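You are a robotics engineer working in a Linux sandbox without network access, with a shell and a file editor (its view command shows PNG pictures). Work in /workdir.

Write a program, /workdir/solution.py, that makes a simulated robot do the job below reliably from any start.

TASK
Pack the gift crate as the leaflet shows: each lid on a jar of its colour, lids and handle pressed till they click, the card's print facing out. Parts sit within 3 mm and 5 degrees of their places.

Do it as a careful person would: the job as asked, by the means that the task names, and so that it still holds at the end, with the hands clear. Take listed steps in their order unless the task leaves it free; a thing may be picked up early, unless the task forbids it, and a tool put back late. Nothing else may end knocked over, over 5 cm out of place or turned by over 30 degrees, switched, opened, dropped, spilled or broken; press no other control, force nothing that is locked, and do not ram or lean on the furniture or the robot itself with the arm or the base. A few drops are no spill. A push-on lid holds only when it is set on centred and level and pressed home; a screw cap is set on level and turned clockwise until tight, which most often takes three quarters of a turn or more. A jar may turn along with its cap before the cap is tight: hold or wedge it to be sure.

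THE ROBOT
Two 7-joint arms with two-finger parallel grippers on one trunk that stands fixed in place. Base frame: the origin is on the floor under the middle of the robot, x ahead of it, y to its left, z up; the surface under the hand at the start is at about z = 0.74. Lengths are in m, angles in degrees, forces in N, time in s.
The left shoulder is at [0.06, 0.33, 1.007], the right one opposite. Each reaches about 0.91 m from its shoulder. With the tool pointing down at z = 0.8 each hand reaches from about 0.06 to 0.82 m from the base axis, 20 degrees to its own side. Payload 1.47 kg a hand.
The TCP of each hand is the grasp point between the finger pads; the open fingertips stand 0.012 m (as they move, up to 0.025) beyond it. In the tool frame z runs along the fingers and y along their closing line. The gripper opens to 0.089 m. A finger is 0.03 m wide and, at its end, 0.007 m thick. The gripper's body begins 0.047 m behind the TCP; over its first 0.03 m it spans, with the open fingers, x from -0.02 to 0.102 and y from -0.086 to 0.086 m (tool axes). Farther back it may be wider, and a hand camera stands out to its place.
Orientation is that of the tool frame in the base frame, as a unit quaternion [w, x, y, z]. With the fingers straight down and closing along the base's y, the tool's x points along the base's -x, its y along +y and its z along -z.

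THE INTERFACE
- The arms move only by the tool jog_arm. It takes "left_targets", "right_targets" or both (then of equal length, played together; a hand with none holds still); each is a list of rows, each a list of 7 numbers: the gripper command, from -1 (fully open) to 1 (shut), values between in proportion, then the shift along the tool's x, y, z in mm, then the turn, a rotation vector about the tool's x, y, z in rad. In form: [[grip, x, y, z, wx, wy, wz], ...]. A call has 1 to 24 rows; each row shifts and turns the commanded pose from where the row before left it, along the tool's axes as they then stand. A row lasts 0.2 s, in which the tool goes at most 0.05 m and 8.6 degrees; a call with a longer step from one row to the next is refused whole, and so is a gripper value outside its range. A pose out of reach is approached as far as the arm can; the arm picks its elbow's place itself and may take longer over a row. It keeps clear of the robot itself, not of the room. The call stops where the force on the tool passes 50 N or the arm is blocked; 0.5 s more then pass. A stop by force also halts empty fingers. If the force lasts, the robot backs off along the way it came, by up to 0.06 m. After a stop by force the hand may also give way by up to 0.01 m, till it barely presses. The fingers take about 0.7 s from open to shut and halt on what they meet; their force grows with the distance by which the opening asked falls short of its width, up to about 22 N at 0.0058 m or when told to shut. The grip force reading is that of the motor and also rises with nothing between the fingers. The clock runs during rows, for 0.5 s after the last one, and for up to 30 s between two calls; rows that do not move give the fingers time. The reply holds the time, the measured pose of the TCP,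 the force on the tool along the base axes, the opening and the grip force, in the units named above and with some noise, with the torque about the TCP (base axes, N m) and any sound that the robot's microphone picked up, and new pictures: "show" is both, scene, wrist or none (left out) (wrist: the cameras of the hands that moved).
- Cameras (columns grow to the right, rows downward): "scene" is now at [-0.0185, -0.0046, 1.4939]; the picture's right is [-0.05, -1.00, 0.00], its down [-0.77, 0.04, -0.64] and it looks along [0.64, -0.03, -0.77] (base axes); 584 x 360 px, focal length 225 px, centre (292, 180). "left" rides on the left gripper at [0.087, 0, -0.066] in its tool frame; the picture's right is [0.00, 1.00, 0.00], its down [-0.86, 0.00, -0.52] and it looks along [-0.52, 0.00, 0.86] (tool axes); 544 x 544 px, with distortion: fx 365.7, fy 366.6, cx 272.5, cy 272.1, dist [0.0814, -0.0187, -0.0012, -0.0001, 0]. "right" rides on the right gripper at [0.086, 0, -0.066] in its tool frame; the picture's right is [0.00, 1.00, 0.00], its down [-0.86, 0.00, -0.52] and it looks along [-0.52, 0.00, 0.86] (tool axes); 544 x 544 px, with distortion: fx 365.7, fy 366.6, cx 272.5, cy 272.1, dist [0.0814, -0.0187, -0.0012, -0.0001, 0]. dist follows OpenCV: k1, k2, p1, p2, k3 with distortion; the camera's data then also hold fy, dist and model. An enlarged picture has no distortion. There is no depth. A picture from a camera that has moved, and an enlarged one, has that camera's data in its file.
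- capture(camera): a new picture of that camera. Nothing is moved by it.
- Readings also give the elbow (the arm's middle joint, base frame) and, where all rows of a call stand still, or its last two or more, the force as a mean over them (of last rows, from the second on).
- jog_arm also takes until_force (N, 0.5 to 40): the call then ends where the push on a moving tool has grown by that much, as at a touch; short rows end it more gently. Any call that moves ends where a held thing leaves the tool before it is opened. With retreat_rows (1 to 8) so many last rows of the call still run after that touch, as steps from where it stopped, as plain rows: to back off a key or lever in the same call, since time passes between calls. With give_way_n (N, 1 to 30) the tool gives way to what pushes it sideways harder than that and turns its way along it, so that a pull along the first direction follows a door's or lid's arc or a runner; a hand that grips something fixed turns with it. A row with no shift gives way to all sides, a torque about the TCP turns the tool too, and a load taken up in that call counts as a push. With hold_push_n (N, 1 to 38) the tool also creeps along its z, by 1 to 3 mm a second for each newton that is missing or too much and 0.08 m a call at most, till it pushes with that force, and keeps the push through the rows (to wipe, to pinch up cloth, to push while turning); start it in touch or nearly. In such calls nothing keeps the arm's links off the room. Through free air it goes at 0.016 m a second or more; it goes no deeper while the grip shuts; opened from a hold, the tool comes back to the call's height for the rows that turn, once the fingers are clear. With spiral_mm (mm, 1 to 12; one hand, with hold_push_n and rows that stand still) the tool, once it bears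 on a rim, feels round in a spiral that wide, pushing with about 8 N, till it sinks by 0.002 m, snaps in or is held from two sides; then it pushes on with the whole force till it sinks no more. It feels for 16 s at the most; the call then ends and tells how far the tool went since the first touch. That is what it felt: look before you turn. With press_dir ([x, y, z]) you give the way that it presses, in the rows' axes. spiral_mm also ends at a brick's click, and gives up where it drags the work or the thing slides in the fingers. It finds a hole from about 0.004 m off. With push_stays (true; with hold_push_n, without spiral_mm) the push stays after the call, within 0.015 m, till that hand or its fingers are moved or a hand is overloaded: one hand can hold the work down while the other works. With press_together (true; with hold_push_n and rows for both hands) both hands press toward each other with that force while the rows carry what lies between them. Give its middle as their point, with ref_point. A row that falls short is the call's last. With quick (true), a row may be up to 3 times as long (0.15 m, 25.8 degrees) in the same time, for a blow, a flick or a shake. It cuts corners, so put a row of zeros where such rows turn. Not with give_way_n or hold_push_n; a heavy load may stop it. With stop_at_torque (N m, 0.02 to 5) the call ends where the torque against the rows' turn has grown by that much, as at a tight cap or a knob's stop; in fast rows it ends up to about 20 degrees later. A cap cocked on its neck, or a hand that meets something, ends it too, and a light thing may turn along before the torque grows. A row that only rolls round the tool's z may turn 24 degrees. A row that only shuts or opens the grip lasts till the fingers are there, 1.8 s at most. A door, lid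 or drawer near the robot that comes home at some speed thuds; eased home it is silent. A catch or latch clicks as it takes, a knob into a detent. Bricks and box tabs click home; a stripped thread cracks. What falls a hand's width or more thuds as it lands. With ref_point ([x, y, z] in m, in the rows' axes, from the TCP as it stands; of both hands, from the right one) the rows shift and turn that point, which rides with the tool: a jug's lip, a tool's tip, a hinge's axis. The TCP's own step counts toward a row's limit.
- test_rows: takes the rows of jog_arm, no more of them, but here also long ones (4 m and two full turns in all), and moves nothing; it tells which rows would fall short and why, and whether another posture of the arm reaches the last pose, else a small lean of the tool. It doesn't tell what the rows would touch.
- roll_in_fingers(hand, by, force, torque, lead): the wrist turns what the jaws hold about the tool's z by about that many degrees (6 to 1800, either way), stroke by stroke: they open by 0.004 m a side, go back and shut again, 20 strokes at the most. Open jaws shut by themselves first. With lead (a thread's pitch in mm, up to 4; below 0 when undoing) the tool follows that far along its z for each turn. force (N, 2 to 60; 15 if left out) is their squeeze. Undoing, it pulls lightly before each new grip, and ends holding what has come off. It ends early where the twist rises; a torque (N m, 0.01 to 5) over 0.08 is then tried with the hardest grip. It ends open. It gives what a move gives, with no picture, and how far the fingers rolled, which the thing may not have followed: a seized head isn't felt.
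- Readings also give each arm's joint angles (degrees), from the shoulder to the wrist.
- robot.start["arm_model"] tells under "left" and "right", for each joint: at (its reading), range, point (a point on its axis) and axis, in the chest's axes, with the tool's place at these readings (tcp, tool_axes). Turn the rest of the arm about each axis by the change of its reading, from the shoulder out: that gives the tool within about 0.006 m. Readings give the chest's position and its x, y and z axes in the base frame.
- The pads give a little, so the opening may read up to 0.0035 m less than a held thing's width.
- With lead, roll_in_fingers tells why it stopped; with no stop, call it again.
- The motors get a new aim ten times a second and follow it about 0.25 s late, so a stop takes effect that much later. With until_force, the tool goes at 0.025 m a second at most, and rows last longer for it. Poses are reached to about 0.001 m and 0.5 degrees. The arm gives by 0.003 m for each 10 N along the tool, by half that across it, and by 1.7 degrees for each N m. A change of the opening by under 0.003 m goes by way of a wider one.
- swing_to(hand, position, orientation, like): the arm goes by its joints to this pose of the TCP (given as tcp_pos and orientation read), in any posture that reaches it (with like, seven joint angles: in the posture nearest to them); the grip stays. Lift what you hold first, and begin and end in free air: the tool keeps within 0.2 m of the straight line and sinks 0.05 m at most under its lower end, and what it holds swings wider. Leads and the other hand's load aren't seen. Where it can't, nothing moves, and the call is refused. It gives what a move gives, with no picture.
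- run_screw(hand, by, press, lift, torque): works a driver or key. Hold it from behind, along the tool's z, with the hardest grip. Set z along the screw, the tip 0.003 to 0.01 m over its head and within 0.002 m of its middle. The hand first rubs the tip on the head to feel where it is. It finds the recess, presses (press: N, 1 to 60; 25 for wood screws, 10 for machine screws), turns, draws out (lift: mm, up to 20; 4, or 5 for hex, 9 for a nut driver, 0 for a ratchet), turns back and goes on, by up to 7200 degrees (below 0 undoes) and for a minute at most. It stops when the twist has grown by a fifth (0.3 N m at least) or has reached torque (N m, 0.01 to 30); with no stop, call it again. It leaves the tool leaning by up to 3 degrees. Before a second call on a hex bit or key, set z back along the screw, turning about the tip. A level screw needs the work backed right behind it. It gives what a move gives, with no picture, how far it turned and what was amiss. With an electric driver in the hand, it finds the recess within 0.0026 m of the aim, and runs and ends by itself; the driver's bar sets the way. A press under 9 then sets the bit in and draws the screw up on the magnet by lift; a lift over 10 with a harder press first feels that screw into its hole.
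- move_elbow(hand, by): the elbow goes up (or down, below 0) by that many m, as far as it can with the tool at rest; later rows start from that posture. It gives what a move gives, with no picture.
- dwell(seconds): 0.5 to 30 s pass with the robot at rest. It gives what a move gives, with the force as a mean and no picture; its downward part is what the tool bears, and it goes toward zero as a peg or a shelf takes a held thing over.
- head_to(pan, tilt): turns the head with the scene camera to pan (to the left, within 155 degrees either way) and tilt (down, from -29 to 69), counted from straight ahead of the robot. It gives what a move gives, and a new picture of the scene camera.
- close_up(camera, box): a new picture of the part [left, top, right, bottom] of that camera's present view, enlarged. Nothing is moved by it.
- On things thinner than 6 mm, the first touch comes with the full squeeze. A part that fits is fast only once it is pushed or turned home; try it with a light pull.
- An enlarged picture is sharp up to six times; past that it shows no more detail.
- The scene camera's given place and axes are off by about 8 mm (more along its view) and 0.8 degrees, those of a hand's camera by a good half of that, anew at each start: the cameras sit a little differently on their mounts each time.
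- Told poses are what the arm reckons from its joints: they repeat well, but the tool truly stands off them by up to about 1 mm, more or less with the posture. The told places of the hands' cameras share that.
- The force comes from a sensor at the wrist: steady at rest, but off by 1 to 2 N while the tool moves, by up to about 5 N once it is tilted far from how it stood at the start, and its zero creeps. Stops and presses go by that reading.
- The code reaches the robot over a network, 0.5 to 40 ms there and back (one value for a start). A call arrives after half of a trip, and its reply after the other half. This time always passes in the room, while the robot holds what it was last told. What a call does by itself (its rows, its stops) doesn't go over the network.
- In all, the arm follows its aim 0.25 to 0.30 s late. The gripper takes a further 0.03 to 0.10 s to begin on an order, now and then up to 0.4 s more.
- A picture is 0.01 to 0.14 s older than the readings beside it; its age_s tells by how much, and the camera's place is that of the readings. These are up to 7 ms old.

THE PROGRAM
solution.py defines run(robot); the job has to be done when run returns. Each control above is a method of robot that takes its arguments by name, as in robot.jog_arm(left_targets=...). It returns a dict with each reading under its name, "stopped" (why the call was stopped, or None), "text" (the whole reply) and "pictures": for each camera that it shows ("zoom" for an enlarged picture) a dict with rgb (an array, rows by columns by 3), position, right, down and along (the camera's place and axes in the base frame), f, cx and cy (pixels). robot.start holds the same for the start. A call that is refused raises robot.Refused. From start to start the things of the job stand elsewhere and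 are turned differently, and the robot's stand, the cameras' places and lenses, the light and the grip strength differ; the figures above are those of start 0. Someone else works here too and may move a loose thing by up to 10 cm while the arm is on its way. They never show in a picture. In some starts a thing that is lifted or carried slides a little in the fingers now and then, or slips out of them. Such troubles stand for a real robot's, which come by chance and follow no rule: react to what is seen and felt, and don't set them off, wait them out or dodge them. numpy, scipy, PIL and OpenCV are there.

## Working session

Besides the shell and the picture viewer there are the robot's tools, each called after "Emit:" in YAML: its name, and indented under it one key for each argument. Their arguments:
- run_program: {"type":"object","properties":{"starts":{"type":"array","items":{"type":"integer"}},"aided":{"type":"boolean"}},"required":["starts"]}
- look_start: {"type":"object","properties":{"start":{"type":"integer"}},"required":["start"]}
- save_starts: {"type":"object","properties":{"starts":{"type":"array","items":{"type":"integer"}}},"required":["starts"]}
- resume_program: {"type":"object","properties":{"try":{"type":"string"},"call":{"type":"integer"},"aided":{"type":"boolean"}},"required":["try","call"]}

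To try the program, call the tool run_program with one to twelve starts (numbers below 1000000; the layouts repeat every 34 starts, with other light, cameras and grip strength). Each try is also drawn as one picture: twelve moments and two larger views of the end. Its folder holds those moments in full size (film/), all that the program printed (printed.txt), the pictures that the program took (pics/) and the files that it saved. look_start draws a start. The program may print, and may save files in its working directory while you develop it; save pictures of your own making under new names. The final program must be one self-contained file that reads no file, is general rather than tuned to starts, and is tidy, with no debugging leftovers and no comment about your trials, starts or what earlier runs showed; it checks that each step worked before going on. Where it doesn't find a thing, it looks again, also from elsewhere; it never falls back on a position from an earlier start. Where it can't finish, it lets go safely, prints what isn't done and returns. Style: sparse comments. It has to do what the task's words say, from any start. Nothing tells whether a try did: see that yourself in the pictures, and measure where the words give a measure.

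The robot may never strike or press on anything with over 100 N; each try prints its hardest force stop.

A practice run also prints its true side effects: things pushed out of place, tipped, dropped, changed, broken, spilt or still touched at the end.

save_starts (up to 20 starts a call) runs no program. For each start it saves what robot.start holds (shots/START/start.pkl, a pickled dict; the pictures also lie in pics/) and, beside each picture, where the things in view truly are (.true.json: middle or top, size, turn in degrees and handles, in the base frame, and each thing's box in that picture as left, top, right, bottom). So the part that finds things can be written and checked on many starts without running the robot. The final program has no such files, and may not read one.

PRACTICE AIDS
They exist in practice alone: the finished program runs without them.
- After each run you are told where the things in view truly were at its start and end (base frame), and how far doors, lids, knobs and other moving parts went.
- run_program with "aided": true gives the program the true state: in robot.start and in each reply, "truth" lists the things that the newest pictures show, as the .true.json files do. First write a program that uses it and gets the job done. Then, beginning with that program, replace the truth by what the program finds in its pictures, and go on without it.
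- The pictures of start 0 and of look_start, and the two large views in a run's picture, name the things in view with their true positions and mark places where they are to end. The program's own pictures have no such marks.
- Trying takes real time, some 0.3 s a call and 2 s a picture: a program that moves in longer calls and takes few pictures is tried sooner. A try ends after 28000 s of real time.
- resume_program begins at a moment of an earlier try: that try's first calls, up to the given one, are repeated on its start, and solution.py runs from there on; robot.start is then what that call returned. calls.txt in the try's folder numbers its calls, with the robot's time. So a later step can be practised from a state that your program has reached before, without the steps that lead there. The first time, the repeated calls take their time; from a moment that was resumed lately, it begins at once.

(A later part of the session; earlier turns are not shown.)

Emit:
run_program:
  starts: [20,21,22,23,24,25,26,27,28,29]

```text
start 20: the program ran to its end; ended at 1326 s after 866 calls; force stops 0; side effects: none; picture: runs/033_start20/film.png
truly, at the start (base frame, m): gift crate middle [0.59, -0.11, 0.764], turned -90.0 degrees; long divider middle [0.738, 0.208, 0.766], turned -87.0 degrees; short divider middle [0.664, 0.205, 0.766], turned 3.0 degrees; short divider middle [0.701, 0.206, 0.766], turned 3.0 degrees; chilli jar middle [0.851, 0.193, 0.782], turned 170.0 degrees; chilli jar middle [0.33, 0.146, 0.782], turned -161.0 degrees; celery jar middle [0.518, 0.277, 0.786], turned -87.0 degrees; celery jar middle [0.438, -0.046, 0.782], turned 97.0 degrees; cheese jar middle [0.6, 0.281, 0.786], turned 33.0 degrees; cheese jar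 middle [0.728, -0.015, 0.782], turned -15.0 degrees; gift card middle [0.732, -0.354, 0.774], turned -90.0 degrees; red lid middle [0.379, -0.291, 0.746], turned 135.0 degrees; red lid middle [0.674, -0.312, 0.75], turned -90.0 degrees; green lid middle [0.517, -0.42, 0.75], turned 178.0 degrees; yellow lid middle [0.463, -0.195, 0.746], turned 67.0 degrees; yellow lid middle [0.72, -0.176, 0.746], turned 41.0 degrees
truly, at the end (base frame, m): gift crate middle [0.591, -0.112, 0.764], turned -90.0 degrees; long divider middle [0.595, -0.112, 0.767], turned -90.0 degrees; short divider middle [0.595, -0.144, 0.767], turned 90.0 degrees; short divider middle [0.595, -0.08, 0.767], turned 90.0 degrees; chilli jar middle [0.562, -0.048, 0.789], turned 134.0 degrees; chilli jar middle [0.626, -0.048, 0.789], turned 169.0 degrees; celery jar middle [0.562, -0.112, 0.789], turned 26.0 degrees; celery jar middle [0.628, -0.112, 0.789], turned 47.0 degrees; cheese jar middle [0.564, -0.176, 0.789], turned 55.0 degrees; cheese jar middle [0.628, -0.176, 0.789], turned -67.0 degrees; gift card middle [0.524, -0.111, 0.78], turned -90.0 degrees; red lid middle [0.626, -0.048, 0.829], turned -134.0 degrees; red lid middle [0.562, -0.048, 0.829], turned -75.0 degrees; green lid middle [0.562, -0.112, 0.829], turned 178.0 degrees; green lid middle [0.628, -0.112, 0.829], turned -116.0 degrees; yellow lid middle [0.564, -0.176, 0.829], turned 52.0 degrees
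The crate is packed.

start 21: the program ran to its end; ended at 1216 s after 788 calls; force stops 0; side effects: none; picture: runs/033_start21/film.png
truly, at the start (base frame, m): gift crate middle [0.589, -0.066, 0.764], turned -89.0 degrees; long divider middle [0.728, 0.22, 0.766], turned -90.0 degrees; short divider middle [0.654, 0.22, 0.766], turned 0.0 degrees; short divider middle [0.691, 0.22, 0.766], turned 0.0 degrees; chilli jar middle [0.733, -0.01, 0.782], turned 154.0 degrees; chilli jar middle [0.805, 0.276, 0.782], turned -55.0 degrees; celery jar middle [0.36, 0.337, 0.782], turned 57.0 degrees; celery jar middle [0.404, -0.105, 0.782], turned 154.0 degrees; cheese jar middle [0.54, 0.31, 0.786], turned 96.0 degrees; cheese jar middle [0.39, 0.173, 0.782], turned 24.0 degrees; gift card middle [0.734, -0.302, 0.774], turned -90.0 degrees; red lid middle [0.396, -0.237, 0.746], turned -90.0 degrees; red lid middle [0.731, -0.127, 0.746], turned 99.0 degrees; green lid middle [0.607, -0.263, 0.75], turned -92.0 degrees; green lid middle [0.826, -0.35, 0.746], turned 15.0 degrees; yellow lid middle [0.504, -0.518, 0.746], turned -5.0 degrees
truly, at the end (base frame, m): gift crate middle [0.591, -0.07, 0.764], turned -89.0 degrees; long divider middle [0.596, -0.07, 0.767], turned -89.0 degrees; short divider middle [0.596, -0.102, 0.767], turned 91.0 degrees; short divider middle [0.595, -0.038, 0.767], turned -89.0 degrees; chilli jar middle [0.562, -0.006, 0.789], turned 141.0 degrees; chilli jar middle [0.626, -0.005, 0.789], turned -128.0 degrees; celery jar middle [0.564, -0.071, 0.789], turned 52.0 degrees; celery jar middle [0.627, -0.069, 0.789], turned 140.0 degrees; cheese jar middle [0.566, -0.134, 0.789], turned 127.0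 degrees; cheese jar middle [0.629, -0.133, 0.789], turned -20.0 degrees; gift card middle [0.524, -0.07, 0.78], turned -89.0 degrees; red lid middle [0.626, -0.005, 0.829], turned -74.0 degrees; red lid middle [0.562, -0.006, 0.829], turned 93.0 degrees; green lid middle [0.627, -0.069, 0.829], turned -98.0 degrees; green lid middle [0.564, -0.071, 0.829], turned 137.0 degrees; yellow lid middle [0.566, -0.134, 0.829], turned 78.0 degrees
The crate is packed.

start 22: the program ran to its end; ended at 1701 s after 1024 calls; force stops 0; side effects: none; picture: runs/033_start22/film.png
truly, at the start (base frame, m): gift crate middle [0.592, -0.072, 0.764], turned 88.0 degrees; long divider middle [0.728, 0.22, 0.766], turned -90.0 degrees; short divider middle [0.654, 0.22, 0.766], turned 0.0 degrees; short divider middle [0.691, 0.22, 0.766], turned 0.0 degrees; chilli jar middle [0.859, 0.237, 0.782], turned 137.0 degrees; chilli jar middle [0.311, 0.136, 0.782], turned 179.0 degrees; celery jar middle [0.512, 0.3, 0.786], turned -90.0 degrees; celery jar middle [0.444, -0.095, 0.782], turned -119.0 degrees; cheese jar middle [0.425, 0.114, 0.782], turned -17.0 degrees; cheese jar middle [0.512, 0.22, 0.786], turned -50.0 degrees; gift card middle [0.742, -0.32, 0.774], turned -91.0 degrees; red lid middle [0.688, -0.351, 0.75], turned -166.0 degrees; red lid middle [0.721, -0.129, 0.746], turned -83.0 degrees; green lid middle [0.579, -0.376, 0.75], turned 166.0 degrees; green lid middle [0.39, -0.318, 0.746], turned 14.0 degrees; yellow lid middle [0.4, 0.01, 0.746], turned -78.0 degrees
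truly, at the end (base frame, m): gift crate middle [0.593, -0.074, 0.764], turned 88.0 degrees; long divider middle [0.589, -0.074, 0.767], turned -92.0 degrees; short divider middle [0.588, -0.106, 0.767], turned 88.0 degrees; short divider middle [0.589, -0.042, 0.767], turned 88.0 degrees; chilli jar middle [0.554, -0.139, 0.789], turned 106.0 degrees; chilli jar middle [0.619, -0.139, 0.789], turned 133.0 degrees; celery jar middle [0.556, -0.073, 0.789], turned -98.0 degrees; celery jar middle [0.621, -0.075, 0.789], turned -97.0 degrees; cheese jar middle [0.623, -0.011, 0.789], turned -48.0 degrees; cheese jar middle [0.559, -0.009, 0.789], turned -75.0 degrees; gift card middle [0.66, -0.076, 0.78], turned 89.0 degrees; red lid middle [0.619, -0.139, 0.829], turned -160.0 degrees; red lid middle [0.554, -0.139, 0.829], turned -83.0 degrees; green lid middle [0.556, -0.073, 0.829], turned 142.0 degrees; green lid middle [0.621, -0.075, 0.829], turned 22.0 degrees; yellow lid middle [0.559, -0.009, 0.829], turned -95.0 degrees
Trying again: the green jar is not where it was.
The crate is packed.

start 23: the program ran to its end; ended at 1621 s after 985 calls; force stops 0; side effects: none; picture: runs/033_start23/film.png
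truly, at the start (base frame, m): gift crate middle [0.622, 0.051, 0.764], turned 170.0 degrees; long divider middle [0.728, 0.32, 0.766], turned -90.0 degrees; short divider middle [0.654, 0.32, 0.766], turned 0.0 degrees; short divider middle [0.691, 0.32, 0.766], turned 0.0 degrees; chilli jar middle [0.594, 0.32, 0.786], turned 70.0 degrees; chilli jar middle [0.41, 0.272, 0.782], turned 157.0 degrees; celery jar middle [0.512, 0.4, 0.786], turned -90.0 degrees; celery jar middle [0.594, 0.24, 0.786], turned 110.0 degrees; cheese jar middle [0.883, 0.373, 0.782], turned 46.0 degrees; cheese jar middle [0.428, 0.133, 0.782], turned 75.0 degrees; gift card middle [0.732, -0.204, 0.774], turned -90.0 degrees; red lid middle [0.633, -0.395, 0.746], turned 79.0 degrees; red lid middle [0.513, -0.262, 0.75], turned 37.0 degrees; green lid middle [0.638, -0.148, 0.75], turned -15.0 degrees; green lid middle [0.869, -0.257, 0.746], turned -17.0 degrees; yellow lid middle [0.437, 0.03, 0.746], turned 9.0 degrees
truly, at the end (base frame, m): gift crate middle [0.624, 0.051, 0.764], turned 169.0 degrees; long divider middle [0.623, 0.048, 0.767], turned -11.0 degrees; short divider middle [0.591, 0.054, 0.767], turned -11.0 degrees; short divider middle [0.654, 0.041, 0.767], turned 169.0 degrees; chilli jar middle [0.693, 0.067, 0.789], turned 30.0 degrees; chilli jar middle [0.68, 0.004, 0.789], turned 162.0 degrees; celery jar middle [0.618, 0.016, 0.789], turned -65.0 degrees; celery jar middle [0.63, 0.079, 0.789], turned 76.0 degrees; cheese jar middle [0.565, 0.09, 0.789], turned -11.0 degrees; cheese jar middle [0.554, 0.027, 0.789], turned 88.0 degrees; gift card middle [0.636, 0.117, 0.78], turned 170.0 degrees; red lid middle [0.68, 0.004, 0.829], turned 105.0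 degrees; red lid middle [0.693, 0.067, 0.829], turned -154.0 degrees; green lid middle [0.618, 0.016, 0.829], turned -70.0 degrees; green lid middle [0.63, 0.079, 0.829], turned -5.0 degrees; yellow lid middle [0.554, 0.027, 0.829], turned -1.0 degrees
Trying again: the green jar is not where it was.
Trying again: the card slipped out of the fingers.
The crate is packed.

start 24: the program ran to its end; ended at 1288 s after 819 calls; force stops 0; side effects: none; picture: runs/033_start24/film.png
truly, at the start (base frame, m): gift crate middle [0.462, -0.113, 0.764], turned -64.0 degrees; long divider middle [0.728, 0.17, 0.766], turned -90.0 degrees; short divider middle [0.654, 0.17, 0.766], turned 0.0 degrees; short divider middle [0.691, 0.17, 0.766], turned 0.0 degrees; chilli jar middle [0.608, 0.169, 0.786], turned 168.0 degrees; chilli jar middle [0.512, 0.09, 0.786], turned -10.0 degrees; celery jar middle [0.523, 0.22, 0.786], turned -75.0 degrees; celery jar middle [0.404, 0.103, 0.782], turned -96.0 degrees; cheese jar middle [0.7, -0.028, 0.782], turned 153.0 degrees; cheese jar middle [0.793, 0.204, 0.782], turned 67.0 degrees; gift card middle [0.732, -0.354, 0.774], turned -90.0 degrees; red lid middle [0.514, -0.396, 0.75], turned -90.0 degrees; red lid middle [0.386, -0.319, 0.746], turned 18.0 degrees; green lid middle [0.696, -0.218, 0.746], turned -84.0 degrees; green lid middle [0.649, -0.12, 0.746], turned -35.0 degrees; yellow lid middle [0.653, -0.346, 0.75], turned -34.0 degrees
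truly, at the end (base frame, m): gift crate middle [0.463, -0.114, 0.764], turned -64.0 degrees; long divider middle [0.466, -0.112, 0.767], turned -64.0 degrees; short divider middle [0.452, -0.083, 0.767], turned -63.0 degrees; short divider middle [0.48, -0.14, 0.767], turned 116.0 degrees; chilli jar middle [0.467, -0.04, 0.789], turned 127.0 degrees; chilli jar middle [0.41, -0.07, 0.789], turned -21.0 degrees; celery jar middle [0.495, -0.097, 0.789], turned -101.0 degrees; celery jar middle [0.439, -0.126, 0.789], turned -32.0 degrees; cheese jar middle [0.524, -0.155, 0.789], turned 90.0 degrees; cheese jar middle [0.467, -0.183, 0.789], turned -27.0 degrees; gift card middle [0.403, -0.145, 0.78], turned -63.0 degrees; red lid middle [0.41, -0.07, 0.829], turned -85.0 degrees; red lid middle [0.467, -0.04, 0.829], turned 45.0 degrees; green lid middle [0.439, -0.126, 0.829], turned -48.0 degrees; green lid middle [0.495, -0.097, 0.829], turned -39.0 degrees; yellow lid middle [0.524, -0.155, 0.829], turned -15.0 degrees
The crate is packed.

start 25: the program ran to its end; ended at 1282 s after 835 calls; force stops 0; side effects: none; picture: runs/033_start25/film.png
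truly, at the start (base frame, m): gift crate middle [0.69, 0.084, 0.764], turned -126.0 degrees; long divider middle [0.778, 0.37, 0.766], turned -90.0 degrees; short divider middle [0.704, 0.37, 0.766], turned 0.0 degrees; short divider middle [0.741, 0.37, 0.766], turned 0.0 degrees; chilli jar middle [0.847, 0.377, 0.782], turned 169.0 degrees; chilli jar middle [0.483, 0.16, 0.782], turned -169.0 degrees; celery jar middle [0.562, 0.45, 0.786], turned -90.0 degrees; celery jar middle [0.603, 0.285, 0.786], turned 101.0 degrees; cheese jar middle [0.644, 0.45, 0.786], turned 30.0 degrees; cheese jar middle [0.39, 0.282, 0.782], turned 68.0 degrees; gift card middle [0.782, -0.154, 0.774], turned -90.0 degrees; red lid middle [0.52, -0.38, 0.746], turned 175.0 degrees; red lid middle [0.647, -0.122, 0.75], turned -43.0 degrees; green lid middle [0.46, 0.079, 0.746], turned -2.0 degrees; green lid middle [0.664, -0.207, 0.75], turned -107.0 degrees; yellow lid middle [0.465, -0.133, 0.746], turned 93.0 degrees
truly, at the end (base frame, m): gift crate middle [0.69, 0.083, 0.764], turned -125.0 degrees; long divider middle [0.693, 0.081, 0.767], turned -125.0 degrees; short divider middle [0.675, 0.054, 0.767], turned 55.0 degrees; short divider middle [0.712, 0.107, 0.767], turned 54.0 degrees; chilli jar middle [0.704, 0.151, 0.789], turned 149.0 degrees; chilli jar middle [0.756, 0.114, 0.789], turned -152.0 degrees; celery jar middle [0.668, 0.099, 0.789], turned -95.0 degrees; celery jar middle [0.719, 0.062, 0.789], turned 118.0 degrees; cheese jar middle [0.63, 0.047, 0.789], turned 2.0 degrees; cheese jar middle [0.683, 0.01, 0.789], turned 55.0 degrees; gift card middle [0.636, 0.123, 0.78], turned -125.0 degrees; red lid middle [0.704, 0.151, 0.829], turned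 -101.0 degrees; red lid middle [0.756, 0.114, 0.829], turned 12.0 degrees; green lid middle [0.719, 0.062, 0.829], turned 30.0 degrees; green lid middle [0.668, 0.099, 0.829], turned 23.0 degrees; yellow lid middle [0.683, 0.01, 0.829], turned 125.0 degrees
The crate is packed.

start 26: the program ran to its end; ended at 1294 s after 853 calls; force stops 0; side effects: none; picture: runs/033_start26/film.png
truly, at the start (base frame, m): gift crate middle [0.59, -0.06, 0.764], turned -90.0 degrees; long divider middle [0.728, 0.22, 0.766], turned -90.0 degrees; short divider middle [0.654, 0.22, 0.766], turned 0.0 degrees; short divider middle [0.691, 0.22, 0.766], turned 0.0 degrees; chilli jar middle [0.542, 0.219, 0.786], turned 165.0 degrees; chilli jar middle [0.412, 0.041, 0.782], turned -49.0 degrees; celery jar middle [0.292, 0.135, 0.782], turned 81.0 degrees; celery jar middle [0.738, -0.062, 0.782], turned -1.0 degrees; cheese jar middle [0.716, 0.034, 0.782], turned 4.0 degrees; cheese jar middle [0.821, 0.211, 0.782], turned 178.0 degrees; gift card middle [0.732, -0.304, 0.774], turned -90.0 degrees; red lid middle [0.661, -0.269, 0.75], turned -66.0 degrees; red lid middle [0.382, -0.339, 0.746], turned 37.0 degrees; green lid middle [0.789, -0.377, 0.746], turned -80.0 degrees; green lid middle [0.417, -0.154, 0.746], turned 118.0 degrees; yellow lid middle [0.514, -0.359, 0.75], turned 102.0 degrees
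truly, at the end (base frame, m): gift crate middle [0.591, -0.062, 0.764], turned -89.0 degrees; long divider middle [0.595, -0.062, 0.767], turned -89.0 degrees; short divider middle [0.595, -0.094, 0.767], turned 91.0 degrees; short divider middle [0.594, -0.03, 0.767], turned -89.0 degrees; chilli jar middle [0.626, 0.003, 0.789], turned 112.0 degrees; chilli jar middle [0.563, 0.003, 0.789], turned -161.0 degrees; celery jar middle [0.628, -0.061, 0.789], turned 36.0 degrees; celery jar middle [0.563, -0.062, 0.789], turned 15.0 degrees; cheese jar middle [0.628, -0.126, 0.789], turned -11.0 degrees; cheese jar middle [0.564, -0.125, 0.789], turned 160.0 degrees; gift card middle [0.524, -0.061, 0.78], turned -90.0 degrees; red lid middle [0.563, 0.003, 0.829], turned -73.0 degrees; red lid middle [0.626, 0.003, 0.829], turned 38.0 degrees; green lid middle [0.563, -0.062, 0.829], turned -27.0 degrees; green lid middle [0.628, -0.061, 0.829], turned 111.0 degrees; yellow lid middle [0.564, -0.125, 0.829], turned 102.0 degrees
The crate is packed.

start 27: the program ran to its end; ended at 1409 s after 906 calls; force stops 0; side effects: none; picture: runs/033_start27/film.png
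truly, at the start (base frame, m): gift crate middle [0.581, -0.064, 0.764], turned -96.0 degrees; long divider middle [0.732, 0.234, 0.766], turned -90.0 degrees; short divider middle [0.658, 0.234, 0.766], turned 0.0 degrees; short divider middle [0.695, 0.234, 0.766], turned 0.0 degrees; chilli jar middle [0.61, 0.27, 0.786], turned 166.0 degrees; chilli jar middle [0.427, -0.16, 0.782], turned -81.0 degrees; celery jar middle [0.379, 0.228, 0.782], turned 61.0 degrees; celery jar middle [0.418, -0.037, 0.782], turned 63.0 degrees; cheese jar middle [0.852, 0.229, 0.782], turned -163.0 degrees; cheese jar middle [0.568, 0.163, 0.786], turned -126.0 degrees; gift card middle [0.732, -0.304, 0.774], turned -90.0 degrees; red lid middle [0.589, -0.493, 0.746], turned -50.0 degrees; red lid middle [0.786, -0.337, 0.746], turned -127.0 degrees; green lid middle [0.636, -0.25, 0.75], turned 150.0 degrees; green lid middle [0.727, -0.145, 0.746], turned -114.0 degrees; yellow lid middle [0.362, -0.246, 0.746], turned -52.0 degrees
truly, at the end (base frame, m): gift crate middle [0.583, -0.066, 0.764], turned -96.0 degrees; long divider middle [0.588, -0.067, 0.767], turned -96.0 degrees; short divider middle [0.591, -0.035, 0.767], turned 84.0 degrees; short divider middle [0.584, -0.098, 0.767], turned -96.0 degrees; chilli jar middle [0.563, 0.001, 0.789], turned 138.0 degrees; chilli jar middle [0.626, -0.005, 0.789], turned -96.0 degrees; celery jar middle [0.557, -0.063, 0.789], turned 54.0 degrees; celery jar middle [0.62, -0.069, 0.789], turned 49.0 degrees; cheese jar middle [0.549, -0.126, 0.789], turned 169.0 degrees; cheese jar middle [0.613, -0.133, 0.789], turned -148.0 degrees; gift card middle [0.517, -0.058, 0.78], turned -96.0 degrees; red lid middle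 [0.563, 0.001, 0.829], turned -11.0 degrees; red lid middle [0.626, -0.005, 0.829], turned 174.0 degrees; green lid middle [0.557, -0.063, 0.829], turned -179.0 degrees; green lid middle [0.62, -0.069, 0.829], turned -104.0 degrees; yellow lid middle [0.613, -0.133, 0.829], turned -81.0 degrees
Trying again: the yellow lid is not where it was.
The crate is packed.

start 28: the program ran to its end; ended at 1296 s after 836 calls; force stops 0; side effects: none; picture: runs/033_start28/film.png
truly, at the start (base frame, m): gift crate middle [0.593, -0.118, 0.764], turned -93.0 degrees; long divider middle [0.738, 0.175, 0.766], turned -90.0 degrees; short divider middle [0.664, 0.175, 0.766], turned 0.0 degrees; short divider middle [0.701, 0.175, 0.766], turned 0.0 degrees; chilli jar middle [0.604, 0.176, 0.786], turned 70.0 degrees; chilli jar middle [0.378, 0.179, 0.782], turned -73.0 degrees; celery jar middle [0.522, 0.256, 0.786], turned -90.0 degrees; celery jar middle [0.571, 0.095, 0.786], turned -6.0 degrees; cheese jar middle [0.604, 0.256, 0.786], turned 30.0 degrees; cheese jar middle [0.46, -0.066, 0.782], turned 163.0 degrees; gift card middle [0.729, -0.344, 0.774], turned -90.0 degrees; red lid middle [0.442, -0.44, 0.746], turned -169.0 degrees; red lid middle [0.729, -0.125, 0.746], turned 16.0 degrees; green lid middle [0.534, -0.547, 0.746], turned -76.0 degrees; yellow lid middle [0.621, -0.407, 0.75], turned 44.0 degrees; yellow lid middle [0.363, -0.31, 0.746], turned 147.0 degrees
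truly, at the end (base frame, m): gift crate middle [0.593, -0.12, 0.764], turned -93.0 degrees; long divider middle [0.597, -0.12, 0.767], turned -93.0 degrees; short divider middle [0.599, -0.088, 0.767], turned 87.0 degrees; short divider middle [0.595, -0.152, 0.767], turned 87.0 degrees; chilli jar middle [0.569, -0.055, 0.789], turned 49.0 degrees; chilli jar middle [0.632, -0.057, 0.789], turned -106.0 degrees; celery jar middle [0.566, -0.119, 0.789], turned -70.0 degrees; celery jar middle [0.629, -0.121, 0.789], turned -31.0 degrees; cheese jar middle [0.563, -0.183, 0.789], turned 53.0 degrees; cheese jar middle [0.626, -0.186, 0.789], turned 138.0 degrees; gift card middle [0.526, -0.116, 0.78], turned -93.0 degrees; red lid middle [0.569, -0.055, 0.829], turned -126.0 degrees; red lid middle [0.632, -0.057, 0.829], turned 21.0 degrees; green lid middle [0.629, -0.121, 0.829], turned -34.0 degrees; green lid middle [0.566, -0.119, 0.829], turned 66.0 degrees; yellow lid middle [0.563, -0.183, 0.829], turned -4.0 degrees
The crate is packed.

start 29: the program ran to its end; ended at 1655 s after 1002 calls; force stops 0; side effects: none; picture: runs/033_start29/film.png
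truly, at the start (base frame, m): gift crate middle [0.664, 0.033, 0.764], turned 101.0 degrees; long divider middle [0.728, 0.32, 0.766], turned -90.0 degrees; short divider middle [0.654, 0.32, 0.766], turned 0.0 degrees; short divider middle [0.691, 0.32, 0.766], turned 0.0 degrees; chilli jar middle [0.288, 0.306, 0.782], turned -75.0 degrees; chilli jar middle [0.521, 0.166, 0.782], turned 4.0 degrees; celery jar middle [0.537, 0.363, 0.786], turned -103.0 degrees; celery jar middle [0.42, 0.106, 0.782], turned -145.0 degrees; cheese jar middle [0.783, 0.304, 0.782], turned -103.0 degrees; cheese jar middle [0.402, 0.292, 0.782], turned 60.0 degrees; gift card middle [0.732, -0.204, 0.774], turned -90.0 degrees; red lid middle [0.411, -0.296, 0.746], turned -111.0 degrees; red lid middle [0.592, -0.418, 0.746], turned -35.0 degrees; green lid middle [0.512, -0.16, 0.75], turned 62.0 degrees; green lid middle [0.64, -0.174, 0.75], turned 94.0 degrees; yellow lid middle [0.48, 0.021, 0.746], turned 3.0 degrees
truly, at the end (base frame, m): gift crate middle [0.665, 0.032, 0.764], turned 101.0 degrees; long divider middle [0.661, 0.032, 0.767], turned -79.0 degrees; short divider middle [0.656, 0.063, 0.767], turned -79.0 degrees; short divider middle [0.667, 0.0, 0.767], turned 101.0 degrees; chilli jar middle [0.642, -0.037, 0.789], turned -155.0 degrees; chilli jar middle [0.705, -0.025, 0.789], turned -61.0 degrees; celery jar middle [0.63, 0.024, 0.789], turned -85.0 degrees; celery jar middle [0.692, 0.037, 0.789], turned -120.0 degrees; cheese jar middle [0.618, 0.089, 0.789], turned -130.0 degrees; cheese jar middle [0.681, 0.1, 0.789], turned 48.0 degrees; gift card middle [0.33, 0.16, 0.768], turned 180.0 degrees; red lid middle [0.705, -0.025, 0.829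], turned -115.0 degrees; red lid middle [0.642, -0.037, 0.829], turned -24.0 degrees; green lid middle [0.63, 0.024, 0.829], turned -92.0 degrees; green lid middle [0.692, 0.037, 0.829], turned 112.0 degrees; yellow lid middle [0.681, 0.1, 0.829], turned 67.0 degrees
Looking again: the crate was not found.
Trying again: no card is in sight and in reach.
Stopped: too many tries.
Not packed: card.
```

```bash
cd /workdir; ls runs/033_start29 runs/033_start29/film; ls runs/033_start29/pics | wc -l; tail -5 runs/033_start29/calls.txt; head -12 runs/033_start29/calls.txt | cut -c1-200; cat dev/mont.py
```

```text
runs/033_start29:
calls.txt
film
film.png
pics
printed.txt
solution.py

runs/033_start29/film:
00_0s.png
01_45s.png
02_99s.png
03_161s.png
04_254s.png
05_394s.png
06_545s.png
07_711s.png
08_882s.png
09_1089s.png
10_1356s.png
11_1655s.png
188
998 1648.8 s jog_arm
999 1649.6 s jog_arm
1000 1650.5 s move_elbow
1001 1653.4 s jog_arm
1002 1654.8 s swing_to
1 2.2 s swing_to
2 4.9 s swing_to
3 6.0 s head_to
4 6.1 s close_up
5 7.7 s head_to
6 7.7 s close_up
7 9.1 s move_elbow
8 13.3 s jog_arm
9 14.4 s dwell
10 14.4 s capture
11 15.5 s move_elbow
12 18.1 s jog_arm
import sys,pickle,numpy as np
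from PIL import Image, ImageDraw
def mont(ims,cols,out='/workdir/pics/m.png',scale=1,labels=None):
    ims=[Image.fromarray(np.asarray(m,np.uint8)) if not isinstance(m,Image.Image) else m for m in ims]
    ims=[m.resize((int(m.width*scale),int(m.height*scale)),Image.LANCZOS) for m in ims]
    w=max(m.width for m in ims);h=max(m.height for m in ims)
    W=Image.new('RGB',(w*cols,h*((len(ims)+cols-1)//cols)))
    for i,m in enumerate(ims):
        W.paste(m,((i%cols)*w,(i//cols)*h)); ImageDraw.Draw(W).text(((i%cols)*w+3,(i//cols)*h+3),str(labels[i] if labels else i),fill=(255,0,255))
    W.save(out)
if __name__=='__main__':
    L=pickle.load(open(sys.argv[1]+'/log.pkl','rb'))
    idx=[int(a) for a in sys.argv[3:]] or range(len(L))
    mont([L[i]['pic']['rgb'] for i in idx],int(sys.argv[2]),labels=list(idx))
```

View /workdir/runs/033_start29/film.png

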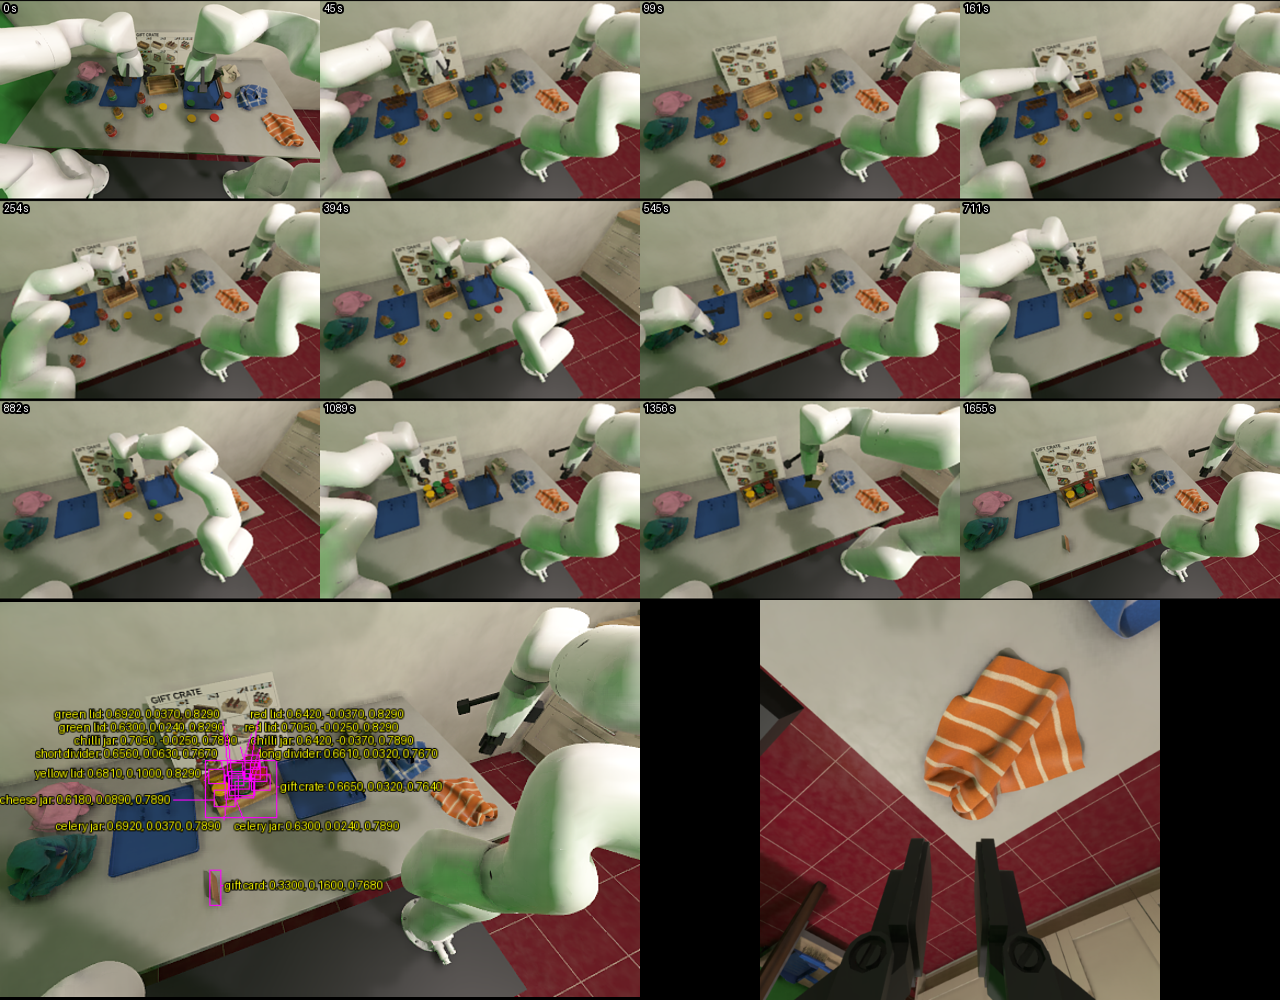

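```bash
cd /workdir; ls; ls runs | tail -20; wc -l dev/p*.py
```

```text
__pycache__
dev
pics
runs
shots
solution.py
start0
032_start105
032_start107
032_start109
032_start111
032_start112
032_start113
032_start116
032_start117
032_start119
032_start84
033_start20
033_start21
033_start22
033_start23
033_start24
033_start25
033_start26
033_start27
033_start28
033_start29
    82 dev/p0_head.py
   131 dev/p1_model.py
   170 dev/p2_arm.py
   154 dev/p3_view.py
   190 dev/p4_shape.py
    99 dev/p5_fit.py
   169 dev/p6_find.py
    99 dev/p6_hunt.py
   394 dev/p7_plan.py
   153 dev/p8_bench.py
   664 dev/p9_task.py
  2305 total
```

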